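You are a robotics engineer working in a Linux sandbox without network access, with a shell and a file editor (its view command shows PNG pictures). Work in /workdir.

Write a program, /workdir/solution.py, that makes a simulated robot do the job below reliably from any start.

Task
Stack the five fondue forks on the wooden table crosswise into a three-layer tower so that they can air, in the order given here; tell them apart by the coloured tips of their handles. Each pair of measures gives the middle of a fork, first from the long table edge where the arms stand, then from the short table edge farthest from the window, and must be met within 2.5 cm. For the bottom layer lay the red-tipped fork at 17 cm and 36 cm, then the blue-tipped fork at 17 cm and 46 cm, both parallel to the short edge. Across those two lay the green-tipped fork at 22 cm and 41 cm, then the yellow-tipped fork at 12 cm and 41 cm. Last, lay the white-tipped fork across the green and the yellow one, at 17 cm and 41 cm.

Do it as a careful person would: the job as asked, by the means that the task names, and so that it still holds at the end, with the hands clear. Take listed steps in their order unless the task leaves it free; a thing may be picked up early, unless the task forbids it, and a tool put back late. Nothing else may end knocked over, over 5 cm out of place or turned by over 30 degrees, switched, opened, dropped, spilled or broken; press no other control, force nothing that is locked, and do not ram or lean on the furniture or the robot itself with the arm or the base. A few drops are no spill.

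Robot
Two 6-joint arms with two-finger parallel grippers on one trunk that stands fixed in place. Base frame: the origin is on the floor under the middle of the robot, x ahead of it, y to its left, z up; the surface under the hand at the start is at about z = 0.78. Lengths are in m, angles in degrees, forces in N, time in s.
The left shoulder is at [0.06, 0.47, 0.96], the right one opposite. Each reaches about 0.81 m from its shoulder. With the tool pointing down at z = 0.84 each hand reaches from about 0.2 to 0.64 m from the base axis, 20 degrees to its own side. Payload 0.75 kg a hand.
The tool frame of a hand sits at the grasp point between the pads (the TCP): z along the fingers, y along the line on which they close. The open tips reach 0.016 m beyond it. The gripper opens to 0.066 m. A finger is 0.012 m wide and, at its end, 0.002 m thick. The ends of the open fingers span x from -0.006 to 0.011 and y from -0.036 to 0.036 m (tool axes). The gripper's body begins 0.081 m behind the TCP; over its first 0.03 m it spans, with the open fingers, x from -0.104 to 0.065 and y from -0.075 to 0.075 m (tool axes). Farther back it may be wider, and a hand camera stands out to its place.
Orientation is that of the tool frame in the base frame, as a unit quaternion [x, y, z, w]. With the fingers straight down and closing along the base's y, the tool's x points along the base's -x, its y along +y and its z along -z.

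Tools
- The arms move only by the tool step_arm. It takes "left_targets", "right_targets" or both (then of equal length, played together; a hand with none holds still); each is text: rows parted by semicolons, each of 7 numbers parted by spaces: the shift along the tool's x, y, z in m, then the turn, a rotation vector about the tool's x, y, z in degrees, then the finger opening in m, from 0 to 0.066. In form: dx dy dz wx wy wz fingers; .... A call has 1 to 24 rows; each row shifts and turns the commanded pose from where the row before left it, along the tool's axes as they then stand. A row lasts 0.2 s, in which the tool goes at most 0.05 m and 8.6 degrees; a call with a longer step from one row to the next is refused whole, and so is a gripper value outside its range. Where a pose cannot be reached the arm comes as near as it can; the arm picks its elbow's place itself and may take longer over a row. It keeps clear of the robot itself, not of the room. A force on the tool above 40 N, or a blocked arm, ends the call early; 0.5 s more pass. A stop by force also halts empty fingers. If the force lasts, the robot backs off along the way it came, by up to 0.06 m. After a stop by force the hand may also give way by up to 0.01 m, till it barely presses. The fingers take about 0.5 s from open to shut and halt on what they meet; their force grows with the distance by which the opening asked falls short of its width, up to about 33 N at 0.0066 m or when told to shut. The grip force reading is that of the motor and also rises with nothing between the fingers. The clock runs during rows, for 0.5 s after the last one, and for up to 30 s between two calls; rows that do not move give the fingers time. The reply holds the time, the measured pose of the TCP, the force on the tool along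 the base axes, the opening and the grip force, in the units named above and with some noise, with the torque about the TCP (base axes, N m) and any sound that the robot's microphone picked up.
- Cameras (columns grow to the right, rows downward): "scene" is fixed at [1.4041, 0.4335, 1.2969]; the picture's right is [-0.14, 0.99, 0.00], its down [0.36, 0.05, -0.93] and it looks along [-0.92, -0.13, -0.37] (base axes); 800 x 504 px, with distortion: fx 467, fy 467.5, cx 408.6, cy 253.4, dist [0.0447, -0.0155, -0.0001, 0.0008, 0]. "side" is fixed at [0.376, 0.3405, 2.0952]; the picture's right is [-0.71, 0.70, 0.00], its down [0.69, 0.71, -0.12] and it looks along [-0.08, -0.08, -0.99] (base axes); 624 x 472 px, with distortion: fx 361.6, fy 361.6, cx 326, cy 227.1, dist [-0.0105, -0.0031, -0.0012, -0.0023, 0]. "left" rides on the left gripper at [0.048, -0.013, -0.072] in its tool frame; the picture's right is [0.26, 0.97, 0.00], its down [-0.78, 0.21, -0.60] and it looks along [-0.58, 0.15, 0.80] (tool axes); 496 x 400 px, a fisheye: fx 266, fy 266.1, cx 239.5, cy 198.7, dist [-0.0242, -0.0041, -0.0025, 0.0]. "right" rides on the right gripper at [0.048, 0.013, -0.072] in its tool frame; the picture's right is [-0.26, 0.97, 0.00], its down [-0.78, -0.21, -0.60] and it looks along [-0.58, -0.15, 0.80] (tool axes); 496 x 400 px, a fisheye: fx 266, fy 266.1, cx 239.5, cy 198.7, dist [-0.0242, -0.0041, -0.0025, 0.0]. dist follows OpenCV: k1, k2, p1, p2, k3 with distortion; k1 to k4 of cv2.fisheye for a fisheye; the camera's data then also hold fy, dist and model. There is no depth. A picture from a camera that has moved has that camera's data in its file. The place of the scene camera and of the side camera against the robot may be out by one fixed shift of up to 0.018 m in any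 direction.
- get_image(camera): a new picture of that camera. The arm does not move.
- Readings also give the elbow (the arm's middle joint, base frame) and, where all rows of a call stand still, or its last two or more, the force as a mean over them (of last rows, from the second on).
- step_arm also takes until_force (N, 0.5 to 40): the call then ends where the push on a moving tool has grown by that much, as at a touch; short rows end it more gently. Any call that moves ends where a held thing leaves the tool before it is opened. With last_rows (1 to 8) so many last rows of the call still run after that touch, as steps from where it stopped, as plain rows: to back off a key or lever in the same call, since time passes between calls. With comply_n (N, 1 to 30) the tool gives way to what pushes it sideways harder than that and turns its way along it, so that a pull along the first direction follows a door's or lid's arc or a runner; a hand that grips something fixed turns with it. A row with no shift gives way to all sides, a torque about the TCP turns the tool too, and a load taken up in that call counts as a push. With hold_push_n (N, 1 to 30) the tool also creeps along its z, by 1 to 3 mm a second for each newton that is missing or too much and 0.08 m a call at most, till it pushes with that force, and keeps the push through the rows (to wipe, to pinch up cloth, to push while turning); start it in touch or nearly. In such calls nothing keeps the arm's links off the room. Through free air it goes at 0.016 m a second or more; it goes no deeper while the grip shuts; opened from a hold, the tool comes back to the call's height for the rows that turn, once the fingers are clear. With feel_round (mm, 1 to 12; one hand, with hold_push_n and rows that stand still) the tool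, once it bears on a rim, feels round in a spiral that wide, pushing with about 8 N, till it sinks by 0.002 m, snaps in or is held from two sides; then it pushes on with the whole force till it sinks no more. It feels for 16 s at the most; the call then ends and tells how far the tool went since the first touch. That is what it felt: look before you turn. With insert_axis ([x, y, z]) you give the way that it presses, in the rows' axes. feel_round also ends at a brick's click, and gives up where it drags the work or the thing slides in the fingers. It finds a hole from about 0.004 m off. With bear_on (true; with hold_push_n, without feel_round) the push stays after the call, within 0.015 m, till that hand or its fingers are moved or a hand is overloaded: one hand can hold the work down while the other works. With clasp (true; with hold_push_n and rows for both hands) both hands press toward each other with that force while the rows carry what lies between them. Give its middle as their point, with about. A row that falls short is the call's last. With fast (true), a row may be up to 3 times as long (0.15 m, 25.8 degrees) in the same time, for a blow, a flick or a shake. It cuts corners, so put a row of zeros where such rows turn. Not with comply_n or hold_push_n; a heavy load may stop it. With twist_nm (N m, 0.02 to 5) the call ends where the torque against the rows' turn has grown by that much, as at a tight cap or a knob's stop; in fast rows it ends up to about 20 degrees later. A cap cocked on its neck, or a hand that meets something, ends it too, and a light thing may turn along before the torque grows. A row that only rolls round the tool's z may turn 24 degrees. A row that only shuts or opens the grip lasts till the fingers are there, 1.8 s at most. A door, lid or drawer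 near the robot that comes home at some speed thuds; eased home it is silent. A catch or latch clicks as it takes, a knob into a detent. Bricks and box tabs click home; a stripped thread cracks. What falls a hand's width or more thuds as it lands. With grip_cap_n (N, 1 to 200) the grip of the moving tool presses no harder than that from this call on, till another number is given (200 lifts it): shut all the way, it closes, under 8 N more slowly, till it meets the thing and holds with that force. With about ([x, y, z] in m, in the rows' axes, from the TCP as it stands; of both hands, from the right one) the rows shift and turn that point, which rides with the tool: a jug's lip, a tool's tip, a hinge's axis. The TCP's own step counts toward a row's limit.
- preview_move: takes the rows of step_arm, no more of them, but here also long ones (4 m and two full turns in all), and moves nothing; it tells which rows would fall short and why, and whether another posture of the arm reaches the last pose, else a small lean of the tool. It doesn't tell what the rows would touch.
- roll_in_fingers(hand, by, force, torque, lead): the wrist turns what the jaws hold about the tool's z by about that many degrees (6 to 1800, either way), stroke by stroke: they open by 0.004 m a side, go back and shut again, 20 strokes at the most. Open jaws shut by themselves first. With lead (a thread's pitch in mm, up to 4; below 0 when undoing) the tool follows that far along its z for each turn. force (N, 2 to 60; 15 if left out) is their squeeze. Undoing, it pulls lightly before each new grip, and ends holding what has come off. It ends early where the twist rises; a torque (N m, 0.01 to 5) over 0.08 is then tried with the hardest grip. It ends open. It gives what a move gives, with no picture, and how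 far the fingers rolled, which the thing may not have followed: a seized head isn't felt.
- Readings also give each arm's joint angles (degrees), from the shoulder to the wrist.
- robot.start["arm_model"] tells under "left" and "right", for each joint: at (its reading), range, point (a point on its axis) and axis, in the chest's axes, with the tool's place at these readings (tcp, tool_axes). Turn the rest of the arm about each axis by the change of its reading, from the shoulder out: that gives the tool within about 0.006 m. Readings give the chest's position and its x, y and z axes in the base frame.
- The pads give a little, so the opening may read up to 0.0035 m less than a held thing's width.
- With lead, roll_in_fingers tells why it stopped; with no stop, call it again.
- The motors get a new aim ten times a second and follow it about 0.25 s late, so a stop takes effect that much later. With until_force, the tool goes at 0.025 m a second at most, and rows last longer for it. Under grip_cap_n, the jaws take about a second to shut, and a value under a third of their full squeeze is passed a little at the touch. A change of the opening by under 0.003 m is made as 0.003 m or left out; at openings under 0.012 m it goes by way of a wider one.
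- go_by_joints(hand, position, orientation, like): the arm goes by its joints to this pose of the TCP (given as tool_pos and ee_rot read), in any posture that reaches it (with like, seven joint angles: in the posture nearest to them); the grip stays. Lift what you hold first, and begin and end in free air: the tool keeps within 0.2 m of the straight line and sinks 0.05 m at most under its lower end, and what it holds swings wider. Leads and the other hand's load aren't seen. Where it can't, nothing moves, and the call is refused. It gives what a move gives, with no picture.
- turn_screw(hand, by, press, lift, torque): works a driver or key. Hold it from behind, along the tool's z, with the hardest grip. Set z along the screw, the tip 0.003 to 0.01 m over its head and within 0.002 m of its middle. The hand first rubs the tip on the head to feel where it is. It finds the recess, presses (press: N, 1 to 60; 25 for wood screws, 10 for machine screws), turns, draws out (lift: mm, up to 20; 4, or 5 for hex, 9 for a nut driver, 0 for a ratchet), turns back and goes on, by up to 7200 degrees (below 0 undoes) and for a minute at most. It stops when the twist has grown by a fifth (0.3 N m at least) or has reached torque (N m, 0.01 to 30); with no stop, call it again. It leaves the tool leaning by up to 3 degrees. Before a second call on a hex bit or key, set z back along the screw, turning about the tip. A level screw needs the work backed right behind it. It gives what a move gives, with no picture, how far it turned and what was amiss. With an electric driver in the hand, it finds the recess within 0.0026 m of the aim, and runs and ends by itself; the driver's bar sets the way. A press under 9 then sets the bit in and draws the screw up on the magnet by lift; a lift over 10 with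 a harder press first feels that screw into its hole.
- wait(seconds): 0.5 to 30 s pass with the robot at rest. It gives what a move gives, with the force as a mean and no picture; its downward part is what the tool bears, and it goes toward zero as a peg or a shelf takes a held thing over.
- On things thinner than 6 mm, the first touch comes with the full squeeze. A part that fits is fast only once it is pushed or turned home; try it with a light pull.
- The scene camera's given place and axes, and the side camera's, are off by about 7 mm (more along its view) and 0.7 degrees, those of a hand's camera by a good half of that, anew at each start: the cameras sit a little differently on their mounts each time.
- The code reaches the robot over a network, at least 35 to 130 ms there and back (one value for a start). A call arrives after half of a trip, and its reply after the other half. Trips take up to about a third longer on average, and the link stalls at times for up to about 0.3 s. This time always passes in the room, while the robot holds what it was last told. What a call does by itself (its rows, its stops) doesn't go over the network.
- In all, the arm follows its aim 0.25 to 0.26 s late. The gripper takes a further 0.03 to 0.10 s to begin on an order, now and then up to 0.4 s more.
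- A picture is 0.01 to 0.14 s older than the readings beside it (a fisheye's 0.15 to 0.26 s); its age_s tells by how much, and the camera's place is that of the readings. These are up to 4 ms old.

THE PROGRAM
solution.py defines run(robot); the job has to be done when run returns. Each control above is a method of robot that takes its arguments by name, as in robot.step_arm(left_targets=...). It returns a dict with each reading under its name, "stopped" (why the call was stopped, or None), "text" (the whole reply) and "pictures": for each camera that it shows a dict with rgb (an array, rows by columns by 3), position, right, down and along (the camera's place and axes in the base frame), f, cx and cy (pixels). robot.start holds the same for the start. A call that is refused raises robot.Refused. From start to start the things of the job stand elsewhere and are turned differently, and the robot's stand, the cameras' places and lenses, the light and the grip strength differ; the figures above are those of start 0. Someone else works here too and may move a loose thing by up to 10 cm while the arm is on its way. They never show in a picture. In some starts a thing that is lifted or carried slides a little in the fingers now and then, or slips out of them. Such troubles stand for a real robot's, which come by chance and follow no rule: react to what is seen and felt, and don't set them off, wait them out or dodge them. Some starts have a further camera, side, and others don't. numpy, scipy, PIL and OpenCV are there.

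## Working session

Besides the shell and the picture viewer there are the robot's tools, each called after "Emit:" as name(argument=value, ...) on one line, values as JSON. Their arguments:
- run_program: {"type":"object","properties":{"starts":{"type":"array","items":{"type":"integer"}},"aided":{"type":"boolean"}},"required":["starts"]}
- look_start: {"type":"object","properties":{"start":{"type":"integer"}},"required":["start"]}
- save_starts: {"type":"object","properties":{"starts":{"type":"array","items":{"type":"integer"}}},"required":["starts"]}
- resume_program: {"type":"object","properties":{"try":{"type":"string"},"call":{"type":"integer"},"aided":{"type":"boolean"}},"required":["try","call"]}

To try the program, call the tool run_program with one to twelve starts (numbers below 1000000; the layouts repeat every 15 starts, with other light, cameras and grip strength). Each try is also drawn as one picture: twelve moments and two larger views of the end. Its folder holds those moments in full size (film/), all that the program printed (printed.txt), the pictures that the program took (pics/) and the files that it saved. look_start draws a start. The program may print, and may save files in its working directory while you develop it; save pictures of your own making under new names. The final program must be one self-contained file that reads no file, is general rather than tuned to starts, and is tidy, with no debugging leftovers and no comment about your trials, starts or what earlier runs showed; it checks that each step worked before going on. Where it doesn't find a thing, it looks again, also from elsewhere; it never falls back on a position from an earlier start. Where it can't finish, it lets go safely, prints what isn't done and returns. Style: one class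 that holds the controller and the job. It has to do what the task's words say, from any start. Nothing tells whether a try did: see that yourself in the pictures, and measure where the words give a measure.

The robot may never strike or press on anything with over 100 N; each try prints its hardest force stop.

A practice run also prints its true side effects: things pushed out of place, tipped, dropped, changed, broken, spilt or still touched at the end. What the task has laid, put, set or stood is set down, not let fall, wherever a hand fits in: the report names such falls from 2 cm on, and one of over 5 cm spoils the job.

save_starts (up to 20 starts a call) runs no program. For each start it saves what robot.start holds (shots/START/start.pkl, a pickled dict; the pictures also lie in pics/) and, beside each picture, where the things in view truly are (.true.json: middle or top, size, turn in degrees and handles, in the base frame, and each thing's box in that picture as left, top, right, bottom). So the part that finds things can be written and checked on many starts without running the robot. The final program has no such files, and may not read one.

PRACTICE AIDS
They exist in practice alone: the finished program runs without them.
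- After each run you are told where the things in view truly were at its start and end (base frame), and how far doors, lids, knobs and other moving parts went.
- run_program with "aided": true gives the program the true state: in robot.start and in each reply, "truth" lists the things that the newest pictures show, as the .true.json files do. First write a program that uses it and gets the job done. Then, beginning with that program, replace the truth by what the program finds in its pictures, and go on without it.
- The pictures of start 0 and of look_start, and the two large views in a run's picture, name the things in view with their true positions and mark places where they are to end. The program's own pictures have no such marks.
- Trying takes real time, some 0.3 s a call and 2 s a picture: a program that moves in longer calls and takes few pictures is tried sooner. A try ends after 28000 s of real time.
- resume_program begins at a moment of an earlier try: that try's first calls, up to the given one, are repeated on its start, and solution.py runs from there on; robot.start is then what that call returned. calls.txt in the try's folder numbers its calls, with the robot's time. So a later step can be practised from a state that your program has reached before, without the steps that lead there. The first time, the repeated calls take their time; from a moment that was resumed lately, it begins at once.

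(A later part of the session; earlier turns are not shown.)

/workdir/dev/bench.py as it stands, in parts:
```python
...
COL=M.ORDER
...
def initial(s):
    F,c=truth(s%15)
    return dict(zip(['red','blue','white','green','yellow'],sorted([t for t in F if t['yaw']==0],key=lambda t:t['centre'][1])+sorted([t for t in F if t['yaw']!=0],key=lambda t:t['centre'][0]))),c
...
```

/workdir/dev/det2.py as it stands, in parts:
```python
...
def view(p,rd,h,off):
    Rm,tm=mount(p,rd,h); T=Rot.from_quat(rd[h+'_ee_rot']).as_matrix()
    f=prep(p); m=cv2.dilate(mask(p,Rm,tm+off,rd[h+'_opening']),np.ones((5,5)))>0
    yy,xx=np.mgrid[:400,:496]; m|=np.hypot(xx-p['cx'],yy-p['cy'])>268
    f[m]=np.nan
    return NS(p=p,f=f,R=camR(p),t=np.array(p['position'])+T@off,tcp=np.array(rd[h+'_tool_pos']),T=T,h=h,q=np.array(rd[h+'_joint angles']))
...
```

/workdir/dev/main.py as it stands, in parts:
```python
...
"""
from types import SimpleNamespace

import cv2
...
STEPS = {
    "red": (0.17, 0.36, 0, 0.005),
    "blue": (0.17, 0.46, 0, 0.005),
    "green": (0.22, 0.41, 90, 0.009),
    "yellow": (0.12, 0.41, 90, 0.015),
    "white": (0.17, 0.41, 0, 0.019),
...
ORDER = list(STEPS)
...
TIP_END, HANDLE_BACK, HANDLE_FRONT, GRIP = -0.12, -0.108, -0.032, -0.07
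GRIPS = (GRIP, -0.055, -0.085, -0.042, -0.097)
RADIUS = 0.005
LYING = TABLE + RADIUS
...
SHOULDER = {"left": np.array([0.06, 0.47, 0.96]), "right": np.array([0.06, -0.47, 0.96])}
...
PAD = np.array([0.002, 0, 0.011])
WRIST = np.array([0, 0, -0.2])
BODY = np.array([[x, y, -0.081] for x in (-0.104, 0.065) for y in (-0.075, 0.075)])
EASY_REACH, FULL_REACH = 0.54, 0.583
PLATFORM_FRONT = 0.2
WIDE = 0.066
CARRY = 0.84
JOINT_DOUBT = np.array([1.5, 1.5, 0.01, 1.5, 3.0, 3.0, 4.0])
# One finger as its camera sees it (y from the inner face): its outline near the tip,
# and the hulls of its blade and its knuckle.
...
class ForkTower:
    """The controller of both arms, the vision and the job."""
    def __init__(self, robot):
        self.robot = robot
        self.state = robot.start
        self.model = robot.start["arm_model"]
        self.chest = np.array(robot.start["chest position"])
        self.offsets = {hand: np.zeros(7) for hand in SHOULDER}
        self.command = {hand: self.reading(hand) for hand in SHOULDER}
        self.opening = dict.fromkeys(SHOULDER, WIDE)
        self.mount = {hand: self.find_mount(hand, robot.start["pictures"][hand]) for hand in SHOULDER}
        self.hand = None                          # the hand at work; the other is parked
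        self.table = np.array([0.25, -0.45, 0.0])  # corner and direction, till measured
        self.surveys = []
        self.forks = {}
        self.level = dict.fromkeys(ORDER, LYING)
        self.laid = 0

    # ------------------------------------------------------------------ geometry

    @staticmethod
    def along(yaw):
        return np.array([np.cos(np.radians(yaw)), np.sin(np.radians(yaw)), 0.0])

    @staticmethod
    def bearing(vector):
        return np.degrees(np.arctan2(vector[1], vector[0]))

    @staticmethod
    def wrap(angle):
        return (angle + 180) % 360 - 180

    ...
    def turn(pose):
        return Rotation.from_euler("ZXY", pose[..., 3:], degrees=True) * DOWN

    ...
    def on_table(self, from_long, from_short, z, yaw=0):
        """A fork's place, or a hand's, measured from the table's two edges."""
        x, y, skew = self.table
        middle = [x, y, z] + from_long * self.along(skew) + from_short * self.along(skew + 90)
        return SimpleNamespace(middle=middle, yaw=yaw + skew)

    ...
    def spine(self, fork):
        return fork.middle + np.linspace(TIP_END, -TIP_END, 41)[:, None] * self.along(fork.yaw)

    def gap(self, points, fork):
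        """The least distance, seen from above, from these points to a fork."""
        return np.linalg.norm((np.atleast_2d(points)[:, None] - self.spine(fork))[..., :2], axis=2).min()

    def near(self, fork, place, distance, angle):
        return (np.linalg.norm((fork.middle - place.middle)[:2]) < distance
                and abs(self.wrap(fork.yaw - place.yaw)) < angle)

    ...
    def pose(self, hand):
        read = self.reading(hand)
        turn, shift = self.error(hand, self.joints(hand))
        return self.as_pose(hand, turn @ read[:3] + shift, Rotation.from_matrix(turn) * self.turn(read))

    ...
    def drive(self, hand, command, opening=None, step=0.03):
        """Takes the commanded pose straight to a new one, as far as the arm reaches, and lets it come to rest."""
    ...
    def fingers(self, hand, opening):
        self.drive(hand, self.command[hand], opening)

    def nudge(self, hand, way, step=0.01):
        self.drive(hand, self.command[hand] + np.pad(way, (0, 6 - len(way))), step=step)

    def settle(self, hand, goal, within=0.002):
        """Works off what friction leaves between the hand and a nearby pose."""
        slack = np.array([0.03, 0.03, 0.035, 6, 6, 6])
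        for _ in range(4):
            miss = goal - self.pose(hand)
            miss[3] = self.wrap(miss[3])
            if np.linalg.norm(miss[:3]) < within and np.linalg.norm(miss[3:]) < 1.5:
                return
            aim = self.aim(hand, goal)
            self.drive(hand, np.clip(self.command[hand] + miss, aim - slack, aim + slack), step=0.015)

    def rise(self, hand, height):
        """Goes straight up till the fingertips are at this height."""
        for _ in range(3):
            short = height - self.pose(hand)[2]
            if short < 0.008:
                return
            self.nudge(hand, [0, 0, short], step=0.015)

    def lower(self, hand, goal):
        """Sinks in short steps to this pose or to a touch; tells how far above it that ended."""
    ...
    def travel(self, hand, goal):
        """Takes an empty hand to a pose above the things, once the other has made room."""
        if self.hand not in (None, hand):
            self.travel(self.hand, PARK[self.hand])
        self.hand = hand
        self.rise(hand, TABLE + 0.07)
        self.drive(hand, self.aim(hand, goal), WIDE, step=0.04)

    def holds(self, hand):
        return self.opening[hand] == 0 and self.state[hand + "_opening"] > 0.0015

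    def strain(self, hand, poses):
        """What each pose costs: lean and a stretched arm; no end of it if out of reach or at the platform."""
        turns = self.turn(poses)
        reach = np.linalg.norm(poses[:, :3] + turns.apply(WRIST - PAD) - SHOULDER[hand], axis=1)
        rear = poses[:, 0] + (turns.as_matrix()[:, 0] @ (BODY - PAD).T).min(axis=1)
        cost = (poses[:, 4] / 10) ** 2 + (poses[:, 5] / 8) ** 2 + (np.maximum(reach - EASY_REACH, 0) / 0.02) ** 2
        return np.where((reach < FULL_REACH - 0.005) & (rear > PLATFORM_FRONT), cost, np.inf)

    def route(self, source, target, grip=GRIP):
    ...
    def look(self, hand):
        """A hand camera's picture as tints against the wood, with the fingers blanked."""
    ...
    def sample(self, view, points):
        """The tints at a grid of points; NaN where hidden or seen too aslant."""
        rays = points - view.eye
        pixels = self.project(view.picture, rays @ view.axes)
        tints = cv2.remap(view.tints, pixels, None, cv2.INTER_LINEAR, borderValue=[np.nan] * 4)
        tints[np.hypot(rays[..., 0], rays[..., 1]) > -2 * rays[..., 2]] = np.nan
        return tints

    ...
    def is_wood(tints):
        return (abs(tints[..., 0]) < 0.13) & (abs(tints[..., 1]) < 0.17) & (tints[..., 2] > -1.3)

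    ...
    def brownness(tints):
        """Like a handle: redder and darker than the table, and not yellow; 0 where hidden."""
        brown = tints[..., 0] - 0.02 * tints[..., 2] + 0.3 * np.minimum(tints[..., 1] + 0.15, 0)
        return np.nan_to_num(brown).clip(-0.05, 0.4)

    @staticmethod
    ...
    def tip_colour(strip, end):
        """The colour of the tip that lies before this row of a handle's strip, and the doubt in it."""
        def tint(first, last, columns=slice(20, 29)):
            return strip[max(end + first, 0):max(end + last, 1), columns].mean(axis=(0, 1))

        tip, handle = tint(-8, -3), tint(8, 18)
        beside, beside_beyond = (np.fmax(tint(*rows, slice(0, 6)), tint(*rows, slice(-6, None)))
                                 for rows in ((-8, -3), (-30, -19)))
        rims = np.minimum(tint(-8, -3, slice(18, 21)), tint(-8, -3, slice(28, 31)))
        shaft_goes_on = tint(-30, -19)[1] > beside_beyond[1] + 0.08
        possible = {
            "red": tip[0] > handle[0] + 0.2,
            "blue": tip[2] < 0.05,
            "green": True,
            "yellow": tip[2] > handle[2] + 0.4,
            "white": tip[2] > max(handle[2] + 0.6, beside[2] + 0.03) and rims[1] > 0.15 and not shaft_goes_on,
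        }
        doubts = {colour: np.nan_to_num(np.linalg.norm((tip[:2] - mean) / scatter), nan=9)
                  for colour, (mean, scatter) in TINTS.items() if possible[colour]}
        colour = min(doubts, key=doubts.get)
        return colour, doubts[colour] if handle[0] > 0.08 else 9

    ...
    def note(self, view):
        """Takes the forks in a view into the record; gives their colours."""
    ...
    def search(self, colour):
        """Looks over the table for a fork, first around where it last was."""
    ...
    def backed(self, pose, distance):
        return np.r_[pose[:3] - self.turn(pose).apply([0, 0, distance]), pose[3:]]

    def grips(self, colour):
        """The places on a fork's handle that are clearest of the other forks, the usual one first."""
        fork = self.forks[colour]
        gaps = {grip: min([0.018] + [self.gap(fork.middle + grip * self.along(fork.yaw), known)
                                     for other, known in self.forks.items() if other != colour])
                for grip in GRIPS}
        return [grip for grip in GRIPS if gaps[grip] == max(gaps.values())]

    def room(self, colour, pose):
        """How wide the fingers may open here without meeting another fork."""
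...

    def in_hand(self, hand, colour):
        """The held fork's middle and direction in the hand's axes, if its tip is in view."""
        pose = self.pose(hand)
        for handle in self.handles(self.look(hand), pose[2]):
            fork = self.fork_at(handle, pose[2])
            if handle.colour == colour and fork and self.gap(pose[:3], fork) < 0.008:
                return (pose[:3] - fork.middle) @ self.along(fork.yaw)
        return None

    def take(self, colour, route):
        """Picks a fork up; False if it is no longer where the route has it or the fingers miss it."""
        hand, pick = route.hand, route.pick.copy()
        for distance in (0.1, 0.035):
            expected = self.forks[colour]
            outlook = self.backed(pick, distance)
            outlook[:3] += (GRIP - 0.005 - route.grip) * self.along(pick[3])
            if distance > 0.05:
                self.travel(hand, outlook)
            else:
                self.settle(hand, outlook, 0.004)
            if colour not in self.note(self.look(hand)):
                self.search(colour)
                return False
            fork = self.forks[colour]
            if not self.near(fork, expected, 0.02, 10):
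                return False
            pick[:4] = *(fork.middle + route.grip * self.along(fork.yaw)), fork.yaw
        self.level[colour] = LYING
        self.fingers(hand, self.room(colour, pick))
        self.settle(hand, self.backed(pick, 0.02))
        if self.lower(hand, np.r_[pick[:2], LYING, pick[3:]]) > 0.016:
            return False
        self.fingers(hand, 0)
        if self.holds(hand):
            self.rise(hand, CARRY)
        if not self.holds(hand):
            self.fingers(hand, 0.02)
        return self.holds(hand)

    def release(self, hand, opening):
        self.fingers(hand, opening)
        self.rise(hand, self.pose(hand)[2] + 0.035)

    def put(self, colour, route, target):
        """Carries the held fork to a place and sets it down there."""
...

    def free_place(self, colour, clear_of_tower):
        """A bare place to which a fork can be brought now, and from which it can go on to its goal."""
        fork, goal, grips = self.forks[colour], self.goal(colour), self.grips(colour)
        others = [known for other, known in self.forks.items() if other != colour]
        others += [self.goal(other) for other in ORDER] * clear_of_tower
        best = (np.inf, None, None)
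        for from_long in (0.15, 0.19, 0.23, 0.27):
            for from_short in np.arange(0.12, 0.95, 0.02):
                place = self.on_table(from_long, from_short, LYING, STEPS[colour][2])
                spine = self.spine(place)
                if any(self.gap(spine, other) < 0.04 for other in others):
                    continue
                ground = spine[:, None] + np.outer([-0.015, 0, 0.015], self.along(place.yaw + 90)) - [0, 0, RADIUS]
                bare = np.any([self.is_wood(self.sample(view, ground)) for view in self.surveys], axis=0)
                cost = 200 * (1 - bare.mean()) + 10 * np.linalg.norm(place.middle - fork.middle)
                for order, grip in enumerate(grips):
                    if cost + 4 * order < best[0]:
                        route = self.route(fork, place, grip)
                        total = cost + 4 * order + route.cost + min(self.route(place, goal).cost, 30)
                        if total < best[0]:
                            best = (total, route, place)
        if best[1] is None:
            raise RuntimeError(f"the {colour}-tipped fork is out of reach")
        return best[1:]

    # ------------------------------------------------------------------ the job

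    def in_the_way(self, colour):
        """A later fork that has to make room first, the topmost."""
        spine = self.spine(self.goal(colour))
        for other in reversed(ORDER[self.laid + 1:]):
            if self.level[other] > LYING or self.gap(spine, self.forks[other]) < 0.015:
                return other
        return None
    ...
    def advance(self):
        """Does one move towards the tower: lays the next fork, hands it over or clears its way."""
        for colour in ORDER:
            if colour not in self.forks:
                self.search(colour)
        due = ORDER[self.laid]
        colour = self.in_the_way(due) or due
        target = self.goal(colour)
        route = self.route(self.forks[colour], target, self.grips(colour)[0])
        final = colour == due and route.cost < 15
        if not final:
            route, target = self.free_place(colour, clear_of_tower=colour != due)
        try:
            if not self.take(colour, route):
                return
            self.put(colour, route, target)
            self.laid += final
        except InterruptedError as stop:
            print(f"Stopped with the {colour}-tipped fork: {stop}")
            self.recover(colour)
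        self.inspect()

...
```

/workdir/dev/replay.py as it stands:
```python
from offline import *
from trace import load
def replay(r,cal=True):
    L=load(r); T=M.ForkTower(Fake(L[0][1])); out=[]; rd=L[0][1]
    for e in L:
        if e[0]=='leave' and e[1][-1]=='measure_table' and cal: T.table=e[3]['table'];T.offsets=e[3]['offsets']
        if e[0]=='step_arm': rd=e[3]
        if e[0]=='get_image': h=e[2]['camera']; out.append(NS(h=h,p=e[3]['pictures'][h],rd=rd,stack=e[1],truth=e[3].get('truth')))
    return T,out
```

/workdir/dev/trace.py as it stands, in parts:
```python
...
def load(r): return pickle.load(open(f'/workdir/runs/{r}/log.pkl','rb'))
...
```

```bash
cd /workdir/dev; export OMP_NUM_THREADS=1; python - <<'E'
s=open('main.py').read()
def rep(a,b):
    global s
    assert s.count(a)==1,(s.count(a),a)
    s=s.replace(a,b)
rep('''        """Like a handle: redder and darker than the table, and not yellow; 0 where hidden."""
        brown = tints[..., 0] - 0.02 * tints[..., 2] + 0.3 * np.minimum(tints[..., 1] + 0.15, 0)
        return np.nan_to_num(brown).clip(-0.05, 0.4)
''','''        """Like a handle: redder than the table, whatever gloss or shade lies on it; 0 where hidden."""
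        return np.nan_to_num(tints @ np.float32([1, 0.4, -0.02, 0])).clip(-0.05, 0.4)
''')
rep('return colour, doubts[colour] if handle[0] > 0.08 else 9','return colour, doubts[colour] if self.brownness(handle) > 0.12 else 9')
rep('''    @staticmethod
    def tip_colour(strip, end):''','''    def tip_colour(self, strip, end):''')
open('main.py','w').write(s)
E
time python bench.py
```

```text
0 0.14 found 212/213 p50 [2.9 2.1 0.4] p95 [7.3 4.9 1.2] {'red': 0, 'blue': 0, 'green': 0, 'yellow': 1, 'white': 0}
0.14 0.22 found 306/310 p50 [2.7 2.2 0.3] p95 [7.3 6.2 1. ] {'red': 0, 'blue': 0, 'green': 2, 'yellow': 1, 'white': 1}
0.22 0.32 found 382/387 p50 [2.5 2.5 0.4] p95 [ 7.2 10.2  1.3] {'red': 0, 'blue': 1, 'green': 4, 'yellow': 0, 'white': 0}
0.32 0.45 found 131/149 p50 [1.9 3.  0.3] p95 [ 6.3 15.1  1.3] {'red': 0, 'blue': 3, 'green': 8, 'yellow': 0, 'white': 7}
missed [('0040', 21, 'g'), ('0043', 21, 'g'), ('00710', 20, 'y'), ('0072', 18, 'w'), ('0077', 39, 'y')]
wrong [('0059', 55, 'g', 1, 0.29, [-30, -13, 0]), ('0063', 5, 'r', 1, 0.34, [0, 2, -8]), ('00711', 7, 'r', 0, 0.21, [-2, 5, 6]), ('0072', 6, 'r', 1, 0.34, [-3, -2, 6])]
real	1m58.335s
user	3m34.729s
sys	0m1.308s
```

```bash
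cd /workdir/dev; export OMP_NUM_THREADS=1; python show.py 0040:21 0043:21 00710:20 0072:18 0077:39 00711:7
```

```text
0040:21 ['site2 0.83'] [ 0.361 -0.303  0.837 93.15   0.064  1.785]
    [[0.426, -0.371], [0.426, -0.306]] 66 ('yellow', 1.6, array([ 0.08, -0.02, -0.63], dtype=float32), array([0.06], dtype=float32), array([0.22], dtype=float32)) ('yellow', 1.5, array([ 0.18, -0.1 , -1.48], dtype=float32), array([0.2], dtype=float32), array([0.22], dtype=float32))
0043:21 ['site2 0.83'] [ 0.36  -0.347  0.839 81.347  0.511 -3.197]
    [[0.532, -0.427], [0.531, -0.391]] 36 ('green', 9.0, array([nan, nan, nan], dtype=float32), array([0.25], dtype=float32), array([0.24], dtype=float32)) ('yellow', 1.7, array([-0.01,  0.04, -0.47], dtype=float32), array([0.24], dtype=float32), array([0.25], dtype=float32))
    [[0.47, -0.446], [0.469, -0.372]] 74 ('green', 1.2, array([-0.19, -0.11, -1.92], dtype=float32), array([0.07], dtype=float32), array([0.1], dtype=float32)) ('yellow', 1.6, array([ 0.06, -0.03, -0.75], dtype=float32), array([0.11], dtype=float32), array([0.08], dtype=float32))
00710:20 ['advance', 'take'] [ 0.462 -0.363  0.819 90.045 -0.194 -4.054]
    [[0.546, -0.397], [0.546, -0.345]] 52 ('yellow', 1.1, array([ 0.04, -0.26, -0.64], dtype=float32), array([0.1], dtype=float32), array([0.11], dtype=float32)) ('green', 9.0, array([nan, nan, nan], dtype=float32), array([0.19], dtype=float32), array([0.17], dtype=float32))
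    [[0.461, -0.393], [0.462, -0.316]] 77 ('green', 0.3, array([-0.53, -0.28, -0.62], dtype=float32), array([0.2], dtype=float32), array([0.15], dtype=float32)) ('green', 2.1, array([ 0.  ,  0.03, -0.28], dtype=float32), array([0.13], dtype=float32), array([0.11], dtype=float32))
0072:18 ['advance', 'take'] [ 0.33   0.209  0.821  0.734 -0.392 -0.031]
    [[0.273, 0.319], [0.346, 0.32]] 73 ('yellow', 2.1, array([-0.08,  0.21,  0.15], dtype=float32), array([0.27], dtype=float32), array([0.28], dtype=float32)) ('green', 9.0, array([nan, nan, nan], dtype=float32), array([0.24], dtype=float32), array([0.27], dtype=float32))
    [[0.297, 0.21], [0.374, 0.21]] 77 ('blue', 0.3, array([-0.46,  0.68, -0.52], dtype=float32), array([0.22], dtype=float32), array([0.21], dtype=float32)) ('green', 2.2, array([ 0.02,  0.06, -0.5 ], dtype=float32), array([0.11], dtype=float32), array([0.14], dtype=float32))
0077:39 ['advance', 'put', 'in_hand'] [ 0.394  0.138  0.862 88.947  1.983 24.925]
    [[0.385, 0.055], [0.358, 0.066]] 29 ('green', 9.0, array([nan, nan, nan], dtype=float32), array([0.2], dtype=float32), array([0.17], dtype=float32)) ('blue', 1.0, array([-0.22,  0.47, -0.35], dtype=float32), array([0.17], dtype=float32), array([0.18], dtype=float32))
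00711:7 ['measure_table', 'survey'] [ 0.399  0.224  0.865 82.774  0.575  2.239]
    [[0.321, 0.318], [0.375, 0.317]] 54 ('green', 9.0, array([nan, nan, nan], dtype=float32), array([0.17], dtype=float32), array([0.15], dtype=float32)) ('green', 2.0, array([-0.02,  0.05, -0.53], dtype=float32), array([0.18], dtype=float32), array([0.15], dtype=float32))
    [[0.274, 0.121], [0.315, 0.125]] 41 ('red', 0.3, array([ 0.81,  0.08, -0.94], dtype=float32), array([0.2], dtype=float32), array([0.18], dtype=float32)) ('green', 9.0, array([nan, nan, nan], dtype=float32), array([nan], dtype=float32), array([0.18], dtype=float32))
    [[0.324, 0.252], [0.399, 0.251]] 75 ('blue', 0.1, array([-0.42,  0.69, -0.39], dtype=float32), array([0.15], dtype=float32), array([0.16], dtype=float32)) ('green', 2.1, array([ 0.02,  0.01, -0.74], dtype=float32), array([0.2], dtype=float32), array([0.2], dtype=float32))
```

View /workdir/v/o.png

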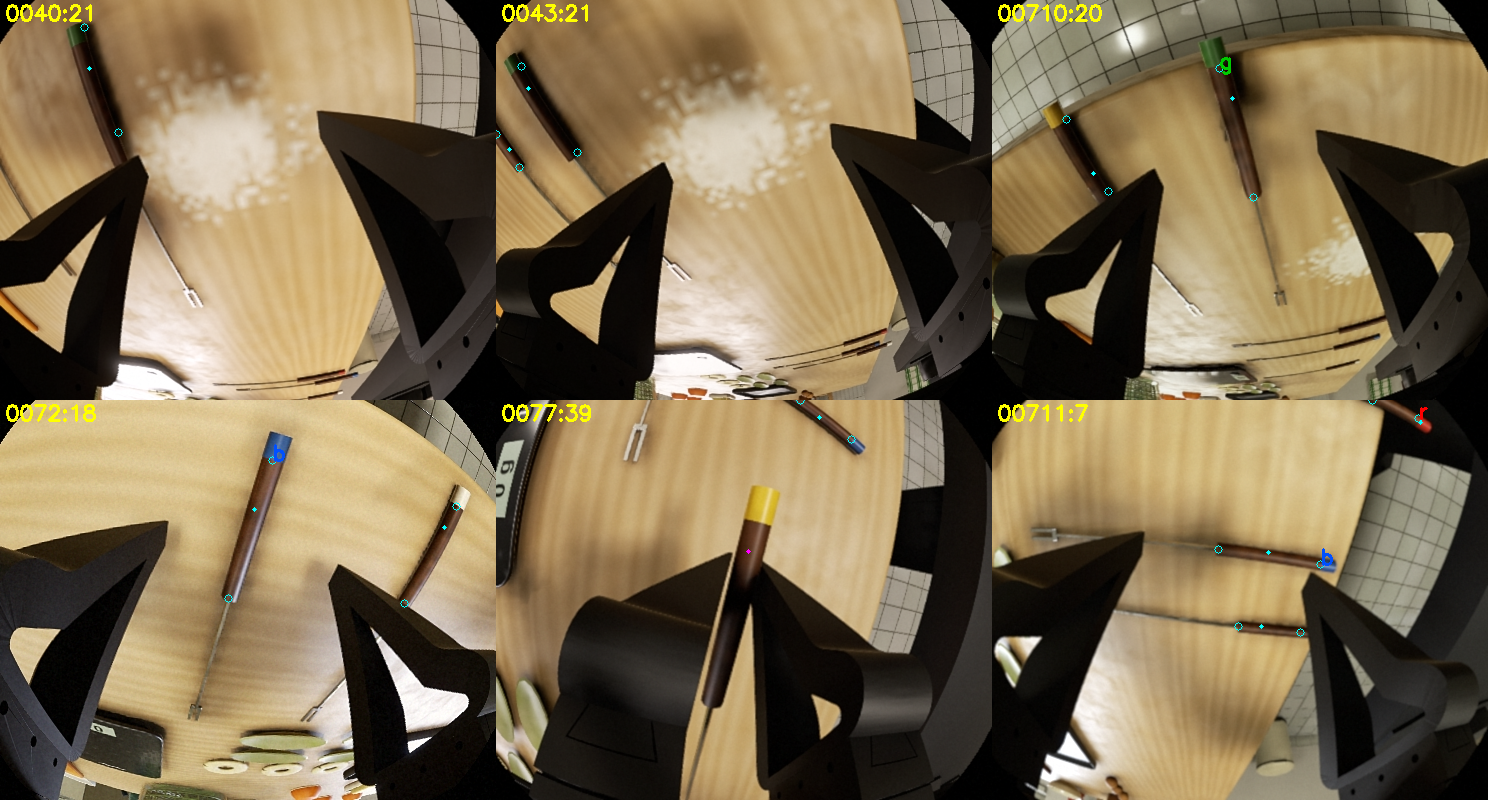

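```bash
cd /workdir/dev; export OMP_NUM_THREADS=1; cat > t10.py <<'E'
from trace import *
import glob,os
from collections import defaultdict
D=defaultdict(list)
for d in sorted(sum((glob.glob(f'/workdir/runs/{a}*') for a in sys.argv[1:]),[])):
    run=os.path.basename(d); L=load(run)
    for e in L[1:]:
        if e[0]=='step_arm': h=list(e[2])[0].split('_')[0]; r=e[3]
        if e[0]=='leave' and e[1][-1]=='drive':
            k='>'.join(e[1][-3:-1]); D[k].append((r[h+'_ft_force'][2],(e[3]['pose'][h]-e[3]['command'][h])[2]*1000,run,r['time_s']))
        if e[0]=='leave' and e[1][-1]=='lower': D['lower '+e[1][-2]].append((e[2]*1000,abs(e[3]['pose'][h][4]),run,r['time_s']))
for k,v in D.items():
    a=np.array([x[:2] for x in v]); print('%-22s'%k,len(v),np.percentile(a[:,0],[0,10,50,90,99,100]).round(1),np.percentile(a[:,1],[0,10,50,90,99,100]).round(1),[x[2:] for x in sorted(v)[-2:]])
a=np.array([x[:2] for x in D['lower take']]); print(a[a[:,1].argsort()][::4].T.round(1))
E
python t10.py 006 007
```

```text
measure_table>travel   15 [0.3 0.9 3.9 5.  5.3 5.3] [-4.8 -3.6 -2.8 -0.8 -0.7 -0.7] [('007_start4', 2.8), ('007_start8', 3.0)]
travel>travel          80 [-2.   0.6  2.3  4.5  5.1  5.3] [-6.4 -4.  -2.7 -0.6  1.4  1.9] [('007_start2', 149.5), ('006_start3', 188.9)]
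survey>travel          135 [-11.8  -8.6   4.    6.6   7.3   8.6] [-6.5 -3.9  4.1  8.  11.7 12.4] [('007_start10', 18.9), ('006_start3', 9.6)]
take>travel            91 [-4.7 -2.6 -0.5  7.   8.1  8.1] [-8.  -5.8  1.6  5.5  9.5  9.5] [('006_start0', 230.3), ('007_start13', 291.2)]
take>settle            322 [-8.9  1.6  4.8  6.8  7.8 25.8] [-17.4   0.9   5.    7.5  12.2  35.1] [('007_start13', 185.4), ('007_start13', 186.8)]
take>fingers           160 [-6.9  1.9  3.9  5.8  9.4 10.6] [-16.7   1.2   4.1   6.2  10.6  12.6] [('007_start4', 200.1), ('006_start3', 324.3)]
take>lower             423 [-0.2  4.1  6.  13.5 23.8 38.3] [-5.7  2.8  5.7  9.4 13.1 25.6] [('007_start7', 248.4), ('006_start0', 242.5)]
lower take             80 [-2.7 -1.1  0.5  3.   6.6  9.9] [ 0.   0.   0.2  1.7 14.1 20.1] [('007_start7', 358.9), ('007_start13', 214.5)]
take>rise              155 [-13.  -11.1 -10.   -8.4  -7.8  -7.6] [-35.4 -19.8 -10.3  -5.7  -4.4  -3.4] [('007_start7', 312.0), ('007_start11', 264.0)]
advance>put            158 [-5.9 -2.   2.6  5.8  6.5  7. ] [-13.8   0.6   4.8   9.1  11.9  13. ] [('006_start3', 255.6), ('007_start13', 314.8)]
put>settle             128 [-2.8  0.4  3.4  5.6  6.2  6.6] [-11.1  -1.4   5.3   8.7  11.   13.1] [('007_start6', 234.1), ('006_start9', 309.2)]
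put>lower              400 [-4.3  3.5  5.3  9.3 13.8 18. ] [-8.6  3.8  7.3 11.1 16.5 21.5] [('006_start3', 122.2), ('007_start13', 229.4)]
lower put              79 [-3.7 -2.   0.9  3.6  9.3  9.9] [ 0.   0.2  2.2 16.2 22.5 22.6] [('007_start13', 171.5), ('007_start13', 230.6)]
release>fingers        80 [-3.7  0.3  2.9  5.5 12.3 13.9] [-6.6  1.4  5.5  8.8 12.6 12.9] [('007_start7', 327.3), ('006_start3', 124.7)]
release>rise           160 [-10.6  -9.4  -8.6  -7.7  -7.1  -5.9] [-28.4 -24.9 -19.8 -14.1  -8.8  -8. ] [('007_start7', 275.0), ('007_start2', 138.3)]
travel>rise            95 [-11.8 -10.3  -8.6  -7.8  -7.1  -6.9] [-29.9 -24.4 -18.3  -8.5  -3.7  -3.3] [('007_start1', 177.4), ('007_start7', 183.2)]
inspect>travel         81 [-10.1  -8.4  -1.8   0.5   1.4   1.8] [-22.1 -18.6 -13.2  -6.1   7.4   7.5] [('007_start11', 99.4), ('007_start1', 130.1)]
travel                 15 [3.1 3.6 4.7 5.2 5.4 5.4] [-5.6 -4.4 -2.9 -0.9  0.5  0.6] [('007_start14', 285.7), ('007_start6', 296.6)]
search>travel          17 [-10.2  -9.1  -6.6  -4.4  -3.2  -3. ] [-0.5  2.2  3.5  5.8  6.5  6.6] [('007_start5', 91.9), ('006_start9', 52.7)]
[[-0.6  0.7  0.9 -0.3  1.1  0.4  1.4  1.1 -2.   0.1  1.8  1.6 -0.6  1.3 -0.  -1.6 -0.7  0.2  3.9  5.7]
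 [ 0.   0.   0.   0.1  0.1  0.1  0.1  0.2  0.2  0.2  0.2  0.3  0.3  0.4  0.4  0.5  0.6  0.7  7.9 12.4]]
```

```bash
cd /workdir/dev; export OMP_NUM_THREADS=1; python - <<'E'
s=open('main.py').read()
def rep(a,b):
    global s
    assert s.count(a)==1,(s.count(a),a)
    s=s.replace(a,b)
rep('''PLATFORM_FRONT = 0.2
WIDE = 0.066
CARRY = 0.84
''','''PLATFORM_FRONT = 0.2
CLEAR_DEPTH = 0.385  # farther in from the long edge, tall things stand on the table
WIDE = 0.066
CARRY = 0.885        # high enough for tines that hang down to pass over the tower
''')
rep('''        self.level = dict.fromkeys(ORDER, LYING)
        self.laid = 0
''','''        self.level = dict.fromkeys(ORDER, LYING)  # how high each handle lies
        self.origins = {}                         # where each laid fork was taken from
        self.hard_to_see = set()                  # forks that lie still but don't show from above
        self.blocked = []                         # where the fingers met something on their way down
        self.laid = 0
''')
rep('''        for _ in range(4):
            miss = goal - self.pose(hand)
            miss[3] = self.wrap(miss[3])
            if np.linalg.norm(miss[:3]) < within and np.linalg.norm(miss[3:]) < 1.5:
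                return
            aim = self.aim(hand, goal)
            self.drive(hand, np.clip(self.command[hand] + miss, aim - slack, aim + slack), step=0.015)
''','''        for _ in range(5):
            miss = goal - self.pose(hand)
            miss[3] = self.wrap(miss[3])
            if np.linalg.norm(miss[:3]) < within and np.linalg.norm(miss[3:]) < 1.5:
                return
            aim = self.aim(hand, goal)
            way = np.clip(self.command[hand] + miss, aim - slack, aim + slack) - self.command[hand]
            self.nudge(hand, way * 0.03 / max(-way[2], 0.03), step=0.015)
            if self.state[hand + "_ft_force"][2] > 14:
                self.blocked.append(self.pose(hand)[:2])
                raise InterruptedError("the hand met something on its way down")
''')
rep('''        """What each pose costs: lean and a stretched arm; no end of it if out of reach or at the platform."""
        turns = self.turn(poses)
        reach = np.linalg.norm(poses[:, :3] + turns.apply(WRIST - PAD) - SHOULDER[hand], axis=1)
        rear = poses[:, 0] + (turns.as_matrix()[:, 0] @ (BODY - PAD).T).min(axis=1)
        cost = (poses[:, 4] / 10) ** 2 + (poses[:, 5] / 8) ** 2 + (np.maximum(reach - EASY_REACH, 0) / 0.02) ** 2
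        return np.where((reach < FULL_REACH - 0.005) & (rear > PLATFORM_FRONT), cost, np.inf)
''','''        """What each pose costs in lean, stretch and nearness to tall things; infinite where it can't be taken."""
        turns = self.turn(poses)
        reach = np.linalg.norm(poses[:, :3] + turns.apply(WRIST - PAD) - SHOULDER[hand], axis=1)
        body = poses[:, :1] + turns.as_matrix()[:, 0] @ (BODY - PAD).T
        cost = (poses[:, 4] / 10) ** 2 + (poses[:, 5] / 8) ** 2 + (np.maximum(reach - EASY_REACH, 0) / 0.02) ** 2
        cost += 5000 * np.maximum(body.max(axis=1) - self.table[0] - CLEAR_DEPTH, 0)
        return np.where((reach < FULL_REACH - 0.005) & (body.min(axis=1) > PLATFORM_FRONT), cost, np.inf)
''')
rep('''        """The places on a fork's handle that are clearest of the other forks, the usual one first."""
        fork = self.forks[colour]
        gaps = {grip: min([0.018] + [self.gap(fork.middle + grip * self.along(fork.yaw), known)
                                     for other, known in self.forks.items() if other != colour])
                for grip in GRIPS}
        return [grip for grip in GRIPS if gaps[grip] == max(gaps.values())]
''','''        """The places on a fork's handle that are clearest of other things, the usual one first."""
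        def clearance(grip):
            pad = self.forks[colour].middle + grip * self.along(self.forks[colour].yaw)
            return min([0.018] + [np.linalg.norm(pad[:2] - spot) / 3 for spot in self.blocked]
                       + [self.gap(pad, fork) for other, fork in self.forks.items() if other != colour])

        return [grip for grip in GRIPS if clearance(grip) == max(map(clearance, GRIPS))]
''')
rep('''"""The held fork's middle and direction in the hand's axes, if its tip is in view."""''',
    '''"""Where along the held fork the fingers are, if its tip is in view."""''')
a=s.index('    def take('); b=s.index('    def release(')
s=s[:a]+'''    def approach(self, colour, route):
        """Comes down over a fork with two looks; gives the pose to grip it, or None if it lies elsewhere."""
        hand, pick = route.hand, route.pick.copy()
        for distance in (0.1, 0.035):
            expected = self.forks[colour]
            outlook = self.backed(pick, distance)
            outlook[:3] += (GRIP - 0.005 - route.grip) * self.along(pick[3])
            if distance > 0.05:
                self.travel(hand, outlook)
            else:
                self.settle(hand, outlook, 0.004)
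            if colour not in self.note(self.look(hand)) | self.hard_to_see:
                self.search(colour)
                if self.near(self.forks[colour], expected, 0.012, 6):
                    self.hard_to_see.add(colour)
                return None
            fork = self.forks[colour]
            if not self.near(fork, expected, 0.02, 10):
                return None
            pick[:4] = *(fork.middle + route.grip * self.along(fork.yaw)), fork.yaw
        self.hard_to_see.discard(colour)
        return pick

    def take(self, colour, route):
        """Picks a fork up; False if it is no longer where the route has it or the fingers miss it."""
        hand, pick = route.hand, self.approach(colour, route)
        if pick is None:
            return False
        self.level[colour] = LYING
        self.fingers(hand, self.room(colour, pick))
        self.settle(hand, self.backed(pick, 0.02))
        pick[2] = LYING
        above = self.lower(hand, pick)
        if above > 0.016:
            return False
        if above > 0.004:  # a leaning hand stands on one fingertip and gets lower as it closes
            self.fingers(hand, 0.014)
            self.lower(hand, pick)
        self.fingers(hand, 0)
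        if self.holds(hand):
            self.rise(hand, CARRY)
        if not self.holds(hand):
            self.fingers(hand, 0.02)
        return self.holds(hand)

'''+s[b:]
a=s.index('    def free_place('); b=s.index('    # ------------------------------------------------------------------ the job')
s=s[:a]+'''    def bareness(self, place):
        """The share of the ground under a fork at this place that has been seen to be bare wood."""
        ground = self.spine(place)[:, None] + np.outer([-0.015, 0, 0.015], self.along(place.yaw + 90)) - [0, 0, RADIUS]
        return np.any([self.is_wood(self.sample(view, ground)) for view in self.surveys], axis=0).mean()

    def free_place(self, colour, clear_of_tower):
        """A bare place to which a fork can be brought now, and from which it can go on to its goal."""
        fork, goal, grips = self.forks[colour], self.goal(colour), self.grips(colour)
        others = [known for other, known in self.forks.items() if other != colour]
        others += [self.goal(other) for other in ORDER] * clear_of_tower
        origin = self.origins.get(colour)
        choices = []
        if clear_of_tower and origin and all(self.gap(self.spine(origin), other) > 0.02 for other in others):
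            choices.append((-10, origin))
        for yaw, from_long, from_short in product((0, 90), np.arange(0.11, 0.28, 0.04), np.arange(0.12, 0.95, 0.02)):
            place = self.on_table(from_long, from_short, LYING, yaw)
            if all(self.gap(self.spine(place), other) > 0.04 for other in others):
                cost = 200 * (1 - self.bareness(place)) + 10 * np.linalg.norm(place.middle - fork.middle)
                choices.append((cost + 10 * (yaw != STEPS[colour][2]), place))
        best = (np.inf, None, None)
        for cost, place in sorted(choices, key=lambda choice: choice[0]):
            for order, grip in enumerate(grips):
                if cost + 4 * order < best[0]:
                    route = self.route(fork, place, grip)
                    total = cost + 4 * order + route.cost + min(self.route(place, goal).cost, 30)
                    if total < best[0]:
                        best = (total, route, place)
        if best[1] is None:
            raise RuntimeError(f"the {colour}-tipped fork is out of reach")
        return best[1:]

'''+s[b:]
rep('from types import SimpleNamespace\n','from itertools import product\nfrom types import SimpleNamespace\n')
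rep('''        final = colour == due and route.cost < 15
''','''        final = colour == due and route.cost < 15 and route.grip <= GRIP
''')
rep('''                return
            self.put(colour, route, target)
''','''                return
            if final:
                self.origins[colour] = self.forks[colour]
            self.put(colour, route, target)
''')
open('main.py','w').write(s)
E
awk 'length>120{print FILENAME": "FNR": "length}' main.py
cat > t11.py <<'E'
# offline check of routes for all layouts and of free_place for the start-7 rebuild
from bench import *
import time
np.set_printoptions(precision=3,suppress=True,linewidth=220)
for s in range(15):
    run=('006' if s in(0,3,9) else '007')+f'_start{s}'
    L=load(run); T=M.ForkTower.__new__(M.ForkTower); last,c=initial(s); T.table=np.r_[c,0]; T.blocked=[]
    T.forks={k:NS(middle=np.array(t['centre']),yaw=t['yaw']) for k,t in last.items()}
    o=[]
    for k in COL:
        r=T.route(T.forks[k],T.goal(k),T.grips(k)[0])
        o.append('%s%s %.0f (%d,%d,%d)'%(k[0],r.hand[0],r.cost,r.pick[4],r.place[4],r.pick[5]) if r.cost<99 else k[0]+' inf')
    print(s,*o,sep=' | ')
E
python t11.py
```

```text
main.py: 470: 122
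main.py: 503: 128
main.py: 552: 123
0 | rl 6 (0,-20,-4) | bl 0 (0,-2,0) | gr 0 (0,-2,0) | yr 0 (0,0,0) | wl 2 (0,-10,-2)
1 | rr 2 (12,0,-2) | bl 2 (0,-10,-2) | gr 0 (0,0,0) | yr 0 (0,0,0) | wl 6 (0,-20,-4)
2 | rl 6 (0,-20,-4) | bl 0 (0,-2,0) | gr 0 (0,-2,0) | yr 0 (0,0,0) | wl 2 (0,-10,-2)
3 | rr 18 (12,0,-20) | bl 2 (0,-10,-2) | gr 0 (0,0,0) | yr 0 (0,0,0) | wl 6 (0,-20,-4)
4 | rr 3 (12,0,-2) | bl 0 (0,-2,0) | gr 0 (0,-2,0) | yr 0 (0,0,0) | wl 2 (0,-10,-2)
5 | rl 2 (0,-10,-2) | bl 0 (0,0,0) | gr 1 (0,-8,-4) | yr 0 (0,0,0) | wl 0 (0,-2,0)
6 | rl 3 (0,-14,-2) | bl 1 (0,0,6) | gr 0 (0,0,0) | yr 0 (0,0,0) | wl 6 (0,-10,12)
7 | rl 6 (0,-20,-4) | bl 0 (0,-2,0) | gr 0 (0,-2,0) | yr 0 (0,0,0) | wl 2 (0,-10,-2)
8 | rr 4 (12,0,0) | bl 0 (0,-2,0) | gr 0 (0,-2,0) | yr 0 (-2,0,0) | wl 2 (0,-10,-2)
9 | rl 4 (0,-16,-4) | bl 0 (0,0,0) | gr 5 (0,-16,-4) | yr 0 (0,-2,0) | wl 1 (0,-8,-2)
10 | rl 2 (0,-10,-2) | bl 0 (0,0,0) | gr 1 (0,-8,-4) | yr 0 (0,0,0) | wl 0 (0,-2,0)
11 | rl 10 (0,-22,-8) | bl 1 (0,-6,-2) | gr 2 (0,-10,-2) | yr 1 (-8,0,0) | wl 4 (0,-16,-4)
12 | rl 2 (0,-10,-2) | bl 0 (0,0,0) | gr 1 (0,-8,-4) | yr 0 (0,0,0) | wl 0 (0,-2,0)
13 | rl 2 (0,-10,-2) | bl 0 (0,0,0) | gr 1 (0,-8,-4) | yr 23 (-16,0,0) | wl 0 (0,-2,0)
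14 | rr 4 (12,0,-4) | bl 0 (0,-2,0) | gr 0 (0,-2,0) | yr 0 (0,0,0) | wl 2 (0,-10,-2)
```

```bash
cd /workdir/dev; cat > inject.py <<'E'

# ---- development only: emulated droop and a forced rebuild
_take0 = ForkTower.take
def _take(self, colour, route):
    ok = _take0(self, colour, route)
    if ok and colour in ('green', 'yellow', 'white') and colour not in _done:
        _done.add(colour); h = route.hand
        p = self.pose(h); p[3:] = self.forks[colour].yaw, 0, route.pick[5]; p[0] = max(p[0], self.table[0] + 0.11, 0.35); p[2] = 0.81
        self.drive(h, self.aim(h, p)); self.settle(h, p); p[2] = LYING + 0.002; self.lower(h, p)
        self.fingers(h, 0.016); self.nudge(h, [0, 0, 0, 0, 0, -24]); self.fingers(h, 0); self.rise(h, CARRY)
    return ok
_done = set()
ForkTower.take = _take
_inspect0 = ForkTower.inspect
def _inspect(self):
    _inspect0(self)
    if self.laid == 5 and STEPS['blue'][1] == 0.46:
        print('forcing a rebuild'); STEPS['blue'] = (0.17, 0.437, 0, 0.005); _inspect0(self); STEPS['blue'] = (0.17, 0.4601, 0, 0.005)
ForkTower.inspect = _inspect
E
cat main.py inject.py tail.py > ../solution.py; python -c "import ast;ast.parse(open('/workdir/solution.py').read())"
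```

```text
(no output)
```

Emit:
run_program(starts=[22,18,26,21], aided=true)

```text
start 22: the program ran to its end; ended at 836 s after 622 calls; force stops 2, the hardest at 40 N; side effects: none; picture: runs/008_start22/film.png
truly, at the start (base frame, m): fondue fork middle [0.364, 0.176, 0.785], turned 0.0 degrees; table edge top [0.39, 0.4, 0.78], turned 0.0 degrees; fondue fork middle [0.386, 0.268, 0.785], turned 0.0 degrees; fondue fork middle [0.411, -0.361, 0.785], turned 90.0 degrees; fondue fork middle [0.469, -0.349, 0.785], turned 90.0 degrees; fondue fork middle [0.345, 0.318, 0.785], turned 0.0 degrees; kitchen scale tare button middle [0.574, 0.045, 0.799], slid to -0.0 (shut 0.0, open 0.002); chicory leaf middle [0.546, 0.316, 0.785], turned -89.0 degrees; flake roller crank middle [0.684, -0.39, 0.882], turned to -0.0 degrees (shut 0.0, open 360.0); chicory leaf middle [0.6, 0.318, 0.785], turned -91.0 degrees; kitchen scale middle [0.66, 0.1, 0.789], turned -90.0 degrees
truly, at the end (base frame, m): fondue fork middle [0.422, -0.097, 0.785], turned -1.0 degrees; table edge top [0.39, 0.4, 0.78], turned 0.0 degrees; fondue fork middle [0.423, 0.006, 0.785], turned -1.0 degrees; fondue fork middle [0.467, -0.037, 0.789], turned 90.0 degrees; fondue fork middle [0.366, -0.035, 0.795], turned 90.0 degrees; fondue fork middle [0.422, -0.042, 0.796], turned 0.0 degrees; chicory leaf middle [0.545, 0.316, 0.785], turned -90.0 degrees; chicory leaf middle [0.541, 0.443, 0.785], turned -90.0 degrees; chicory leaf middle [0.6, 0.318, 0.785], turned -91.0 degrees; chicory leaf middle [0.602, 0.442, 0.785], turned -91.0 degrees; flake roller crank middle [0.684, -0.39, 0.882], turned to -0.0 degrees (shut 0.0, open 360.0); apple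 ring middle [0.672, 0.365, 0.784], turned -96.0 degrees; apple ring middle [0.672, 0.276, 0.784], turned -97.0 degrees; apple ring middle [0.673, 0.454, 0.784], turned -114.0 degrees
truly, parts that move: kitchen scale tare button slides from 0 (shut) to 2 (open) mm: -0 at the start, -0 to -0 on the way, -0 at the end; flake roller crank turns from 0 (shut) to 360 (open) degrees: -0 at the start, -0 to -0 on the way, -0 at the end
Stopped with the white-tipped fork: stopped in row 5 (left hand): the force on the tool passed its limit at 40 N (the readings are from after the stop); the commanded pose is now the measured one
forcing a rebuild
Stopped with the white-tipped fork: stopped in row 1 (left hand): the force on the tool passed its limit at 40 N (the readings are from after the stop); the commanded pose is now the measured one
The tower stands.

start 18: the program ran to its end; ended at 995 s after 773 calls; force stops 1, the hardest at 40 N; side effects: none; picture: runs/008_start18/film.png
truly, at the start (base frame, m): fondue fork middle [0.381, 0.12, 0.785], turned 0.0 degrees; table edge top [0.39, 0.35, 0.78], turned 0.0 degrees; fondue fork middle [0.389, 0.207, 0.785], turned 0.0 degrees; fondue fork middle [0.475, -0.334, 0.785], turned 90.0 degrees; fondue fork middle [0.531, -0.353, 0.785], turned 90.0 degrees; fondue fork middle [0.354, 0.257, 0.785], turned 0.0 degrees; flake roller crank middle [0.684, -0.44, 0.882], turned to -0.0 degrees (shut 0.0, open 360.0); kitchen scale tare button middle [0.574, -0.005, 0.799], slid to -0.0 (shut 0.0, open 0.002); chicory leaf middle [0.546, 0.266, 0.785], turned -89.0 degrees; muesli bowl middle [0.78, -0.388, 0.808], turned 180.0 degrees
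truly, at the end (base frame, m): fondue fork middle [0.422, -0.146, 0.785], turned -1.0 degrees; table edge top [0.39, 0.35, 0.78], turned 0.0 degrees; fondue fork middle [0.423, -0.045, 0.784], turned -1.0 degrees; fondue fork middle [0.471, -0.092, 0.791], turned 89.0 degrees; fondue fork middle [0.372, -0.091, 0.795], turned 89.0 degrees; fondue fork middle [0.425, -0.091, 0.798], turned -1.0 degrees; chicory leaf middle [0.541, 0.393, 0.785], turned -90.0 degrees; chicory leaf middle [0.546, 0.265, 0.785], turned -89.0 degrees; chicory leaf middle [0.602, 0.392, 0.785], turned -91.0 degrees; chicory leaf middle [0.6, 0.268, 0.785], turned -91.0 degrees; flake roller crank middle [0.684, -0.44, 0.882], turned to -0.0 degrees (shut 0.0, open 360.0); apple ring middle [0.673, 0.404, 0.784], turned -114.0 degrees; apple ring middle [0.672, 0.315, 0.784], turned -96.0 degrees; apple ring middle [0.672, 0.226, 0.784], turned -97.0 degrees; small baking sheet middle [0.64, 0.58, 0.789], turned 90.0 degrees
truly, parts that move: flake roller crank turns from 0 (shut) to 360 (open) degrees: -0 at the start, -0 to -0 on the way, -0 at the end; kitchen scale tare button slides from 0 (shut) to 2 (open) mm: -0 at the start, -0 to -0 on the way, -0 at the end
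Stopped with the white-tipped fork: stopped in row 6 (left hand): the force on the tool passed its limit at 40 N (the readings are from after the stop); the commanded pose is now the measured one
forcing a rebuild
Stopped with the blue-tipped fork: stopped in row 8 (right hand): the held thing left the tool; the commanded pose is now the measured one
Stopped with the blue-tipped fork: stopped in row 8 (right hand): the held thing left the tool; the commanded pose is now the measured one
Stopped with the yellow-tipped fork: stopped in row 7 (right hand): the held thing left the tool; the commanded pose is now the measured one
Stopped with the white-tipped fork: stopped in row 9 (right hand): the held thing left the tool; the commanded pose is now the measured one
The tower stands.

start 26: the program ran to its end; ended at 852 s after 656 calls; force stops 1, the hardest at 40 N; side effects: flaker crank was changed; picture: runs/008_start26/film.png
truly, at the start (base frame, m): fondue fork middle [0.387, 0.12, 0.785], turned 0.0 degrees; table edge top [0.44, 0.4, 0.78], turned 0.0 degrees; fondue fork middle [0.437, 0.253, 0.785], turned 0.0 degrees; fondue fork middle [0.471, -0.311, 0.785], turned 90.0 degrees; fondue fork middle [0.623, -0.264, 0.785], turned 90.0 degrees; fondue fork middle [0.411, 0.318, 0.785], turned 0.0 degrees; kitchen scale tare button middle [0.624, 0.045, 0.799], slid to -0.0 (shut 0.0, open 0.002)
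truly, at the end (base frame, m): fondue fork middle [0.477, -0.09, 0.785], turned 1.0 degrees; table edge top [0.44, 0.4, 0.78], turned 0.0 degrees; fondue fork middle [0.476, 0.003, 0.785], turned 1.0 degrees; fondue fork middle [0.528, -0.042, 0.791], turned 89.0 degrees; fondue fork middle [0.419, -0.037, 0.795], turned 90.0 degrees; fondue fork middle [0.475, -0.035, 0.801], turned 2.0 degrees; chicory leaf middle [0.595, 0.316, 0.785], turned -90.0 degrees; chicory leaf middle [0.591, 0.443, 0.785], turned -90.0 degrees; chicory leaf middle [0.65, 0.318, 0.785], turned -91.0 degrees; chicory leaf middle [0.652, 0.442, 0.785], turned -91.0 degrees; flake roller crank middle [0.734, -0.405, 0.884], turned to 13.4 degrees (shut 0.0, open 360.0)
truly, parts that move: kitchen scale tare button slides from 0 (shut) to 2 (open) mm: -0 at the start, -0 to -0 on the way, -0 at the end; flake roller crank turns from 0 (shut) to 360 (open) degrees: -0 at the start, -0 to 13.4 on the way, 13.4 at the end
Stopped with the white-tipped fork: stopped in row 5 (left hand): the force on the tool passed its limit at 40 N (the readings are from after the stop); the commanded pose is now the measured one
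forcing a rebuild
The tower stands.

start 21: the program ran to its end; ended at 784 s after 625 calls; force stops 0; side effects: none; picture: runs/008_start21/film.png
truly, at the start (base frame, m): fondue fork middle [0.339, 0.194, 0.785], turned 0.0 degrees; table edge top [0.34, 0.4, 0.78], turned 0.0 degrees; fondue fork middle [0.326, 0.221, 0.785], turned 0.0 degrees; fondue fork middle [0.373, -0.263, 0.785], turned 90.0 degrees; fondue fork middle [0.498, -0.267, 0.785], turned 90.0 degrees; fondue fork middle [0.315, 0.36, 0.785], turned 0.0 degrees; kitchen scale tare button middle [0.524, 0.045, 0.799], slid to -0.0 (shut 0.0, open 0.002); chicory leaf middle [0.496, 0.316, 0.785], turned -89.0 degrees; kitchen scale middle [0.61, 0.1, 0.789], turned -90.0 degrees; chicory leaf middle [0.55, 0.318, 0.785], turned -91.0 degrees; apple ring middle [0.622, 0.276, 0.784], turned -97.0 degrees; flake roller crank middle [0.634, -0.39, 0.882], turned to -0.0 degrees (shut 0.0, open 360.0); chicory leaf middle [0.491, 0.443, 0.785], turned -90.0 degrees; apple ring middle [0.622, 0.365, 0.784], turned -96.0 degrees; chicory leaf middle [0.552, 0.442, 0.785], turned -91.0 degrees; muesli bowl middle [0.73, -0.338, 0.808], turned 180.0 degrees
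truly, at the end (base frame, m): fondue fork middle [0.375, -0.097, 0.785], turned -1.0 degrees; table edge top [0.34, 0.4, 0.78], turned 0.0 degrees; fondue fork middle [0.375, 0.009, 0.785], turned 0.0 degrees; fondue fork middle [0.423, -0.039, 0.789], turned 90.0 degrees; fondue fork middle [0.322, -0.04, 0.795], turned 90.0 degrees; fondue fork middle [0.372, -0.042, 0.796], turned 0.0 degrees; chicory leaf middle [0.496, 0.315, 0.785], turned -88.0 degrees; chicory leaf middle [0.491, 0.443, 0.785], turned -90.0 degrees; chicory leaf middle [0.549, 0.318, 0.785], turned -94.0 degrees; chicory leaf middle [0.552, 0.442, 0.785], turned -91.0 degrees; flake roller crank middle [0.634, -0.39, 0.882], turned to -0.0 degrees (shut 0.0, open 360.0); apple ring middle [0.622, 0.365, 0.784], turned -96.0 degrees; apple ring middle [0.622, 0.276, 0.784], turned -97.0 degrees; apple ring middle [0.623, 0.454, 0.784], turned -114.0 degrees; kitchen scale tare button middle [0.524, 0.045, 0.799], slid to -0.0 (shut 0.0, open 0.002); small baking sheet middle [0.59, 0.63, 0.789], turned 90.0 degrees
truly, parts that move: kitchen scale tare button slides from 0 (shut) to 2 (open) mm: -0 at the start, -0 to -0 on the way, -0 at the end; flake roller crank turns from 0 (shut) to 360 (open) degrees: -0 at the start, -0 to -0 on the way, -0 at the end
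Stopped with the red-tipped fork: stopped in row 7 (left hand): the held thing left the tool; the commanded pose is now the measured one
Stopped with the yellow-tipped fork: stopped in row 8 (right hand): the held thing left the tool; the commanded pose is now the measured one
forcing a rebuild
The tower stands.
```

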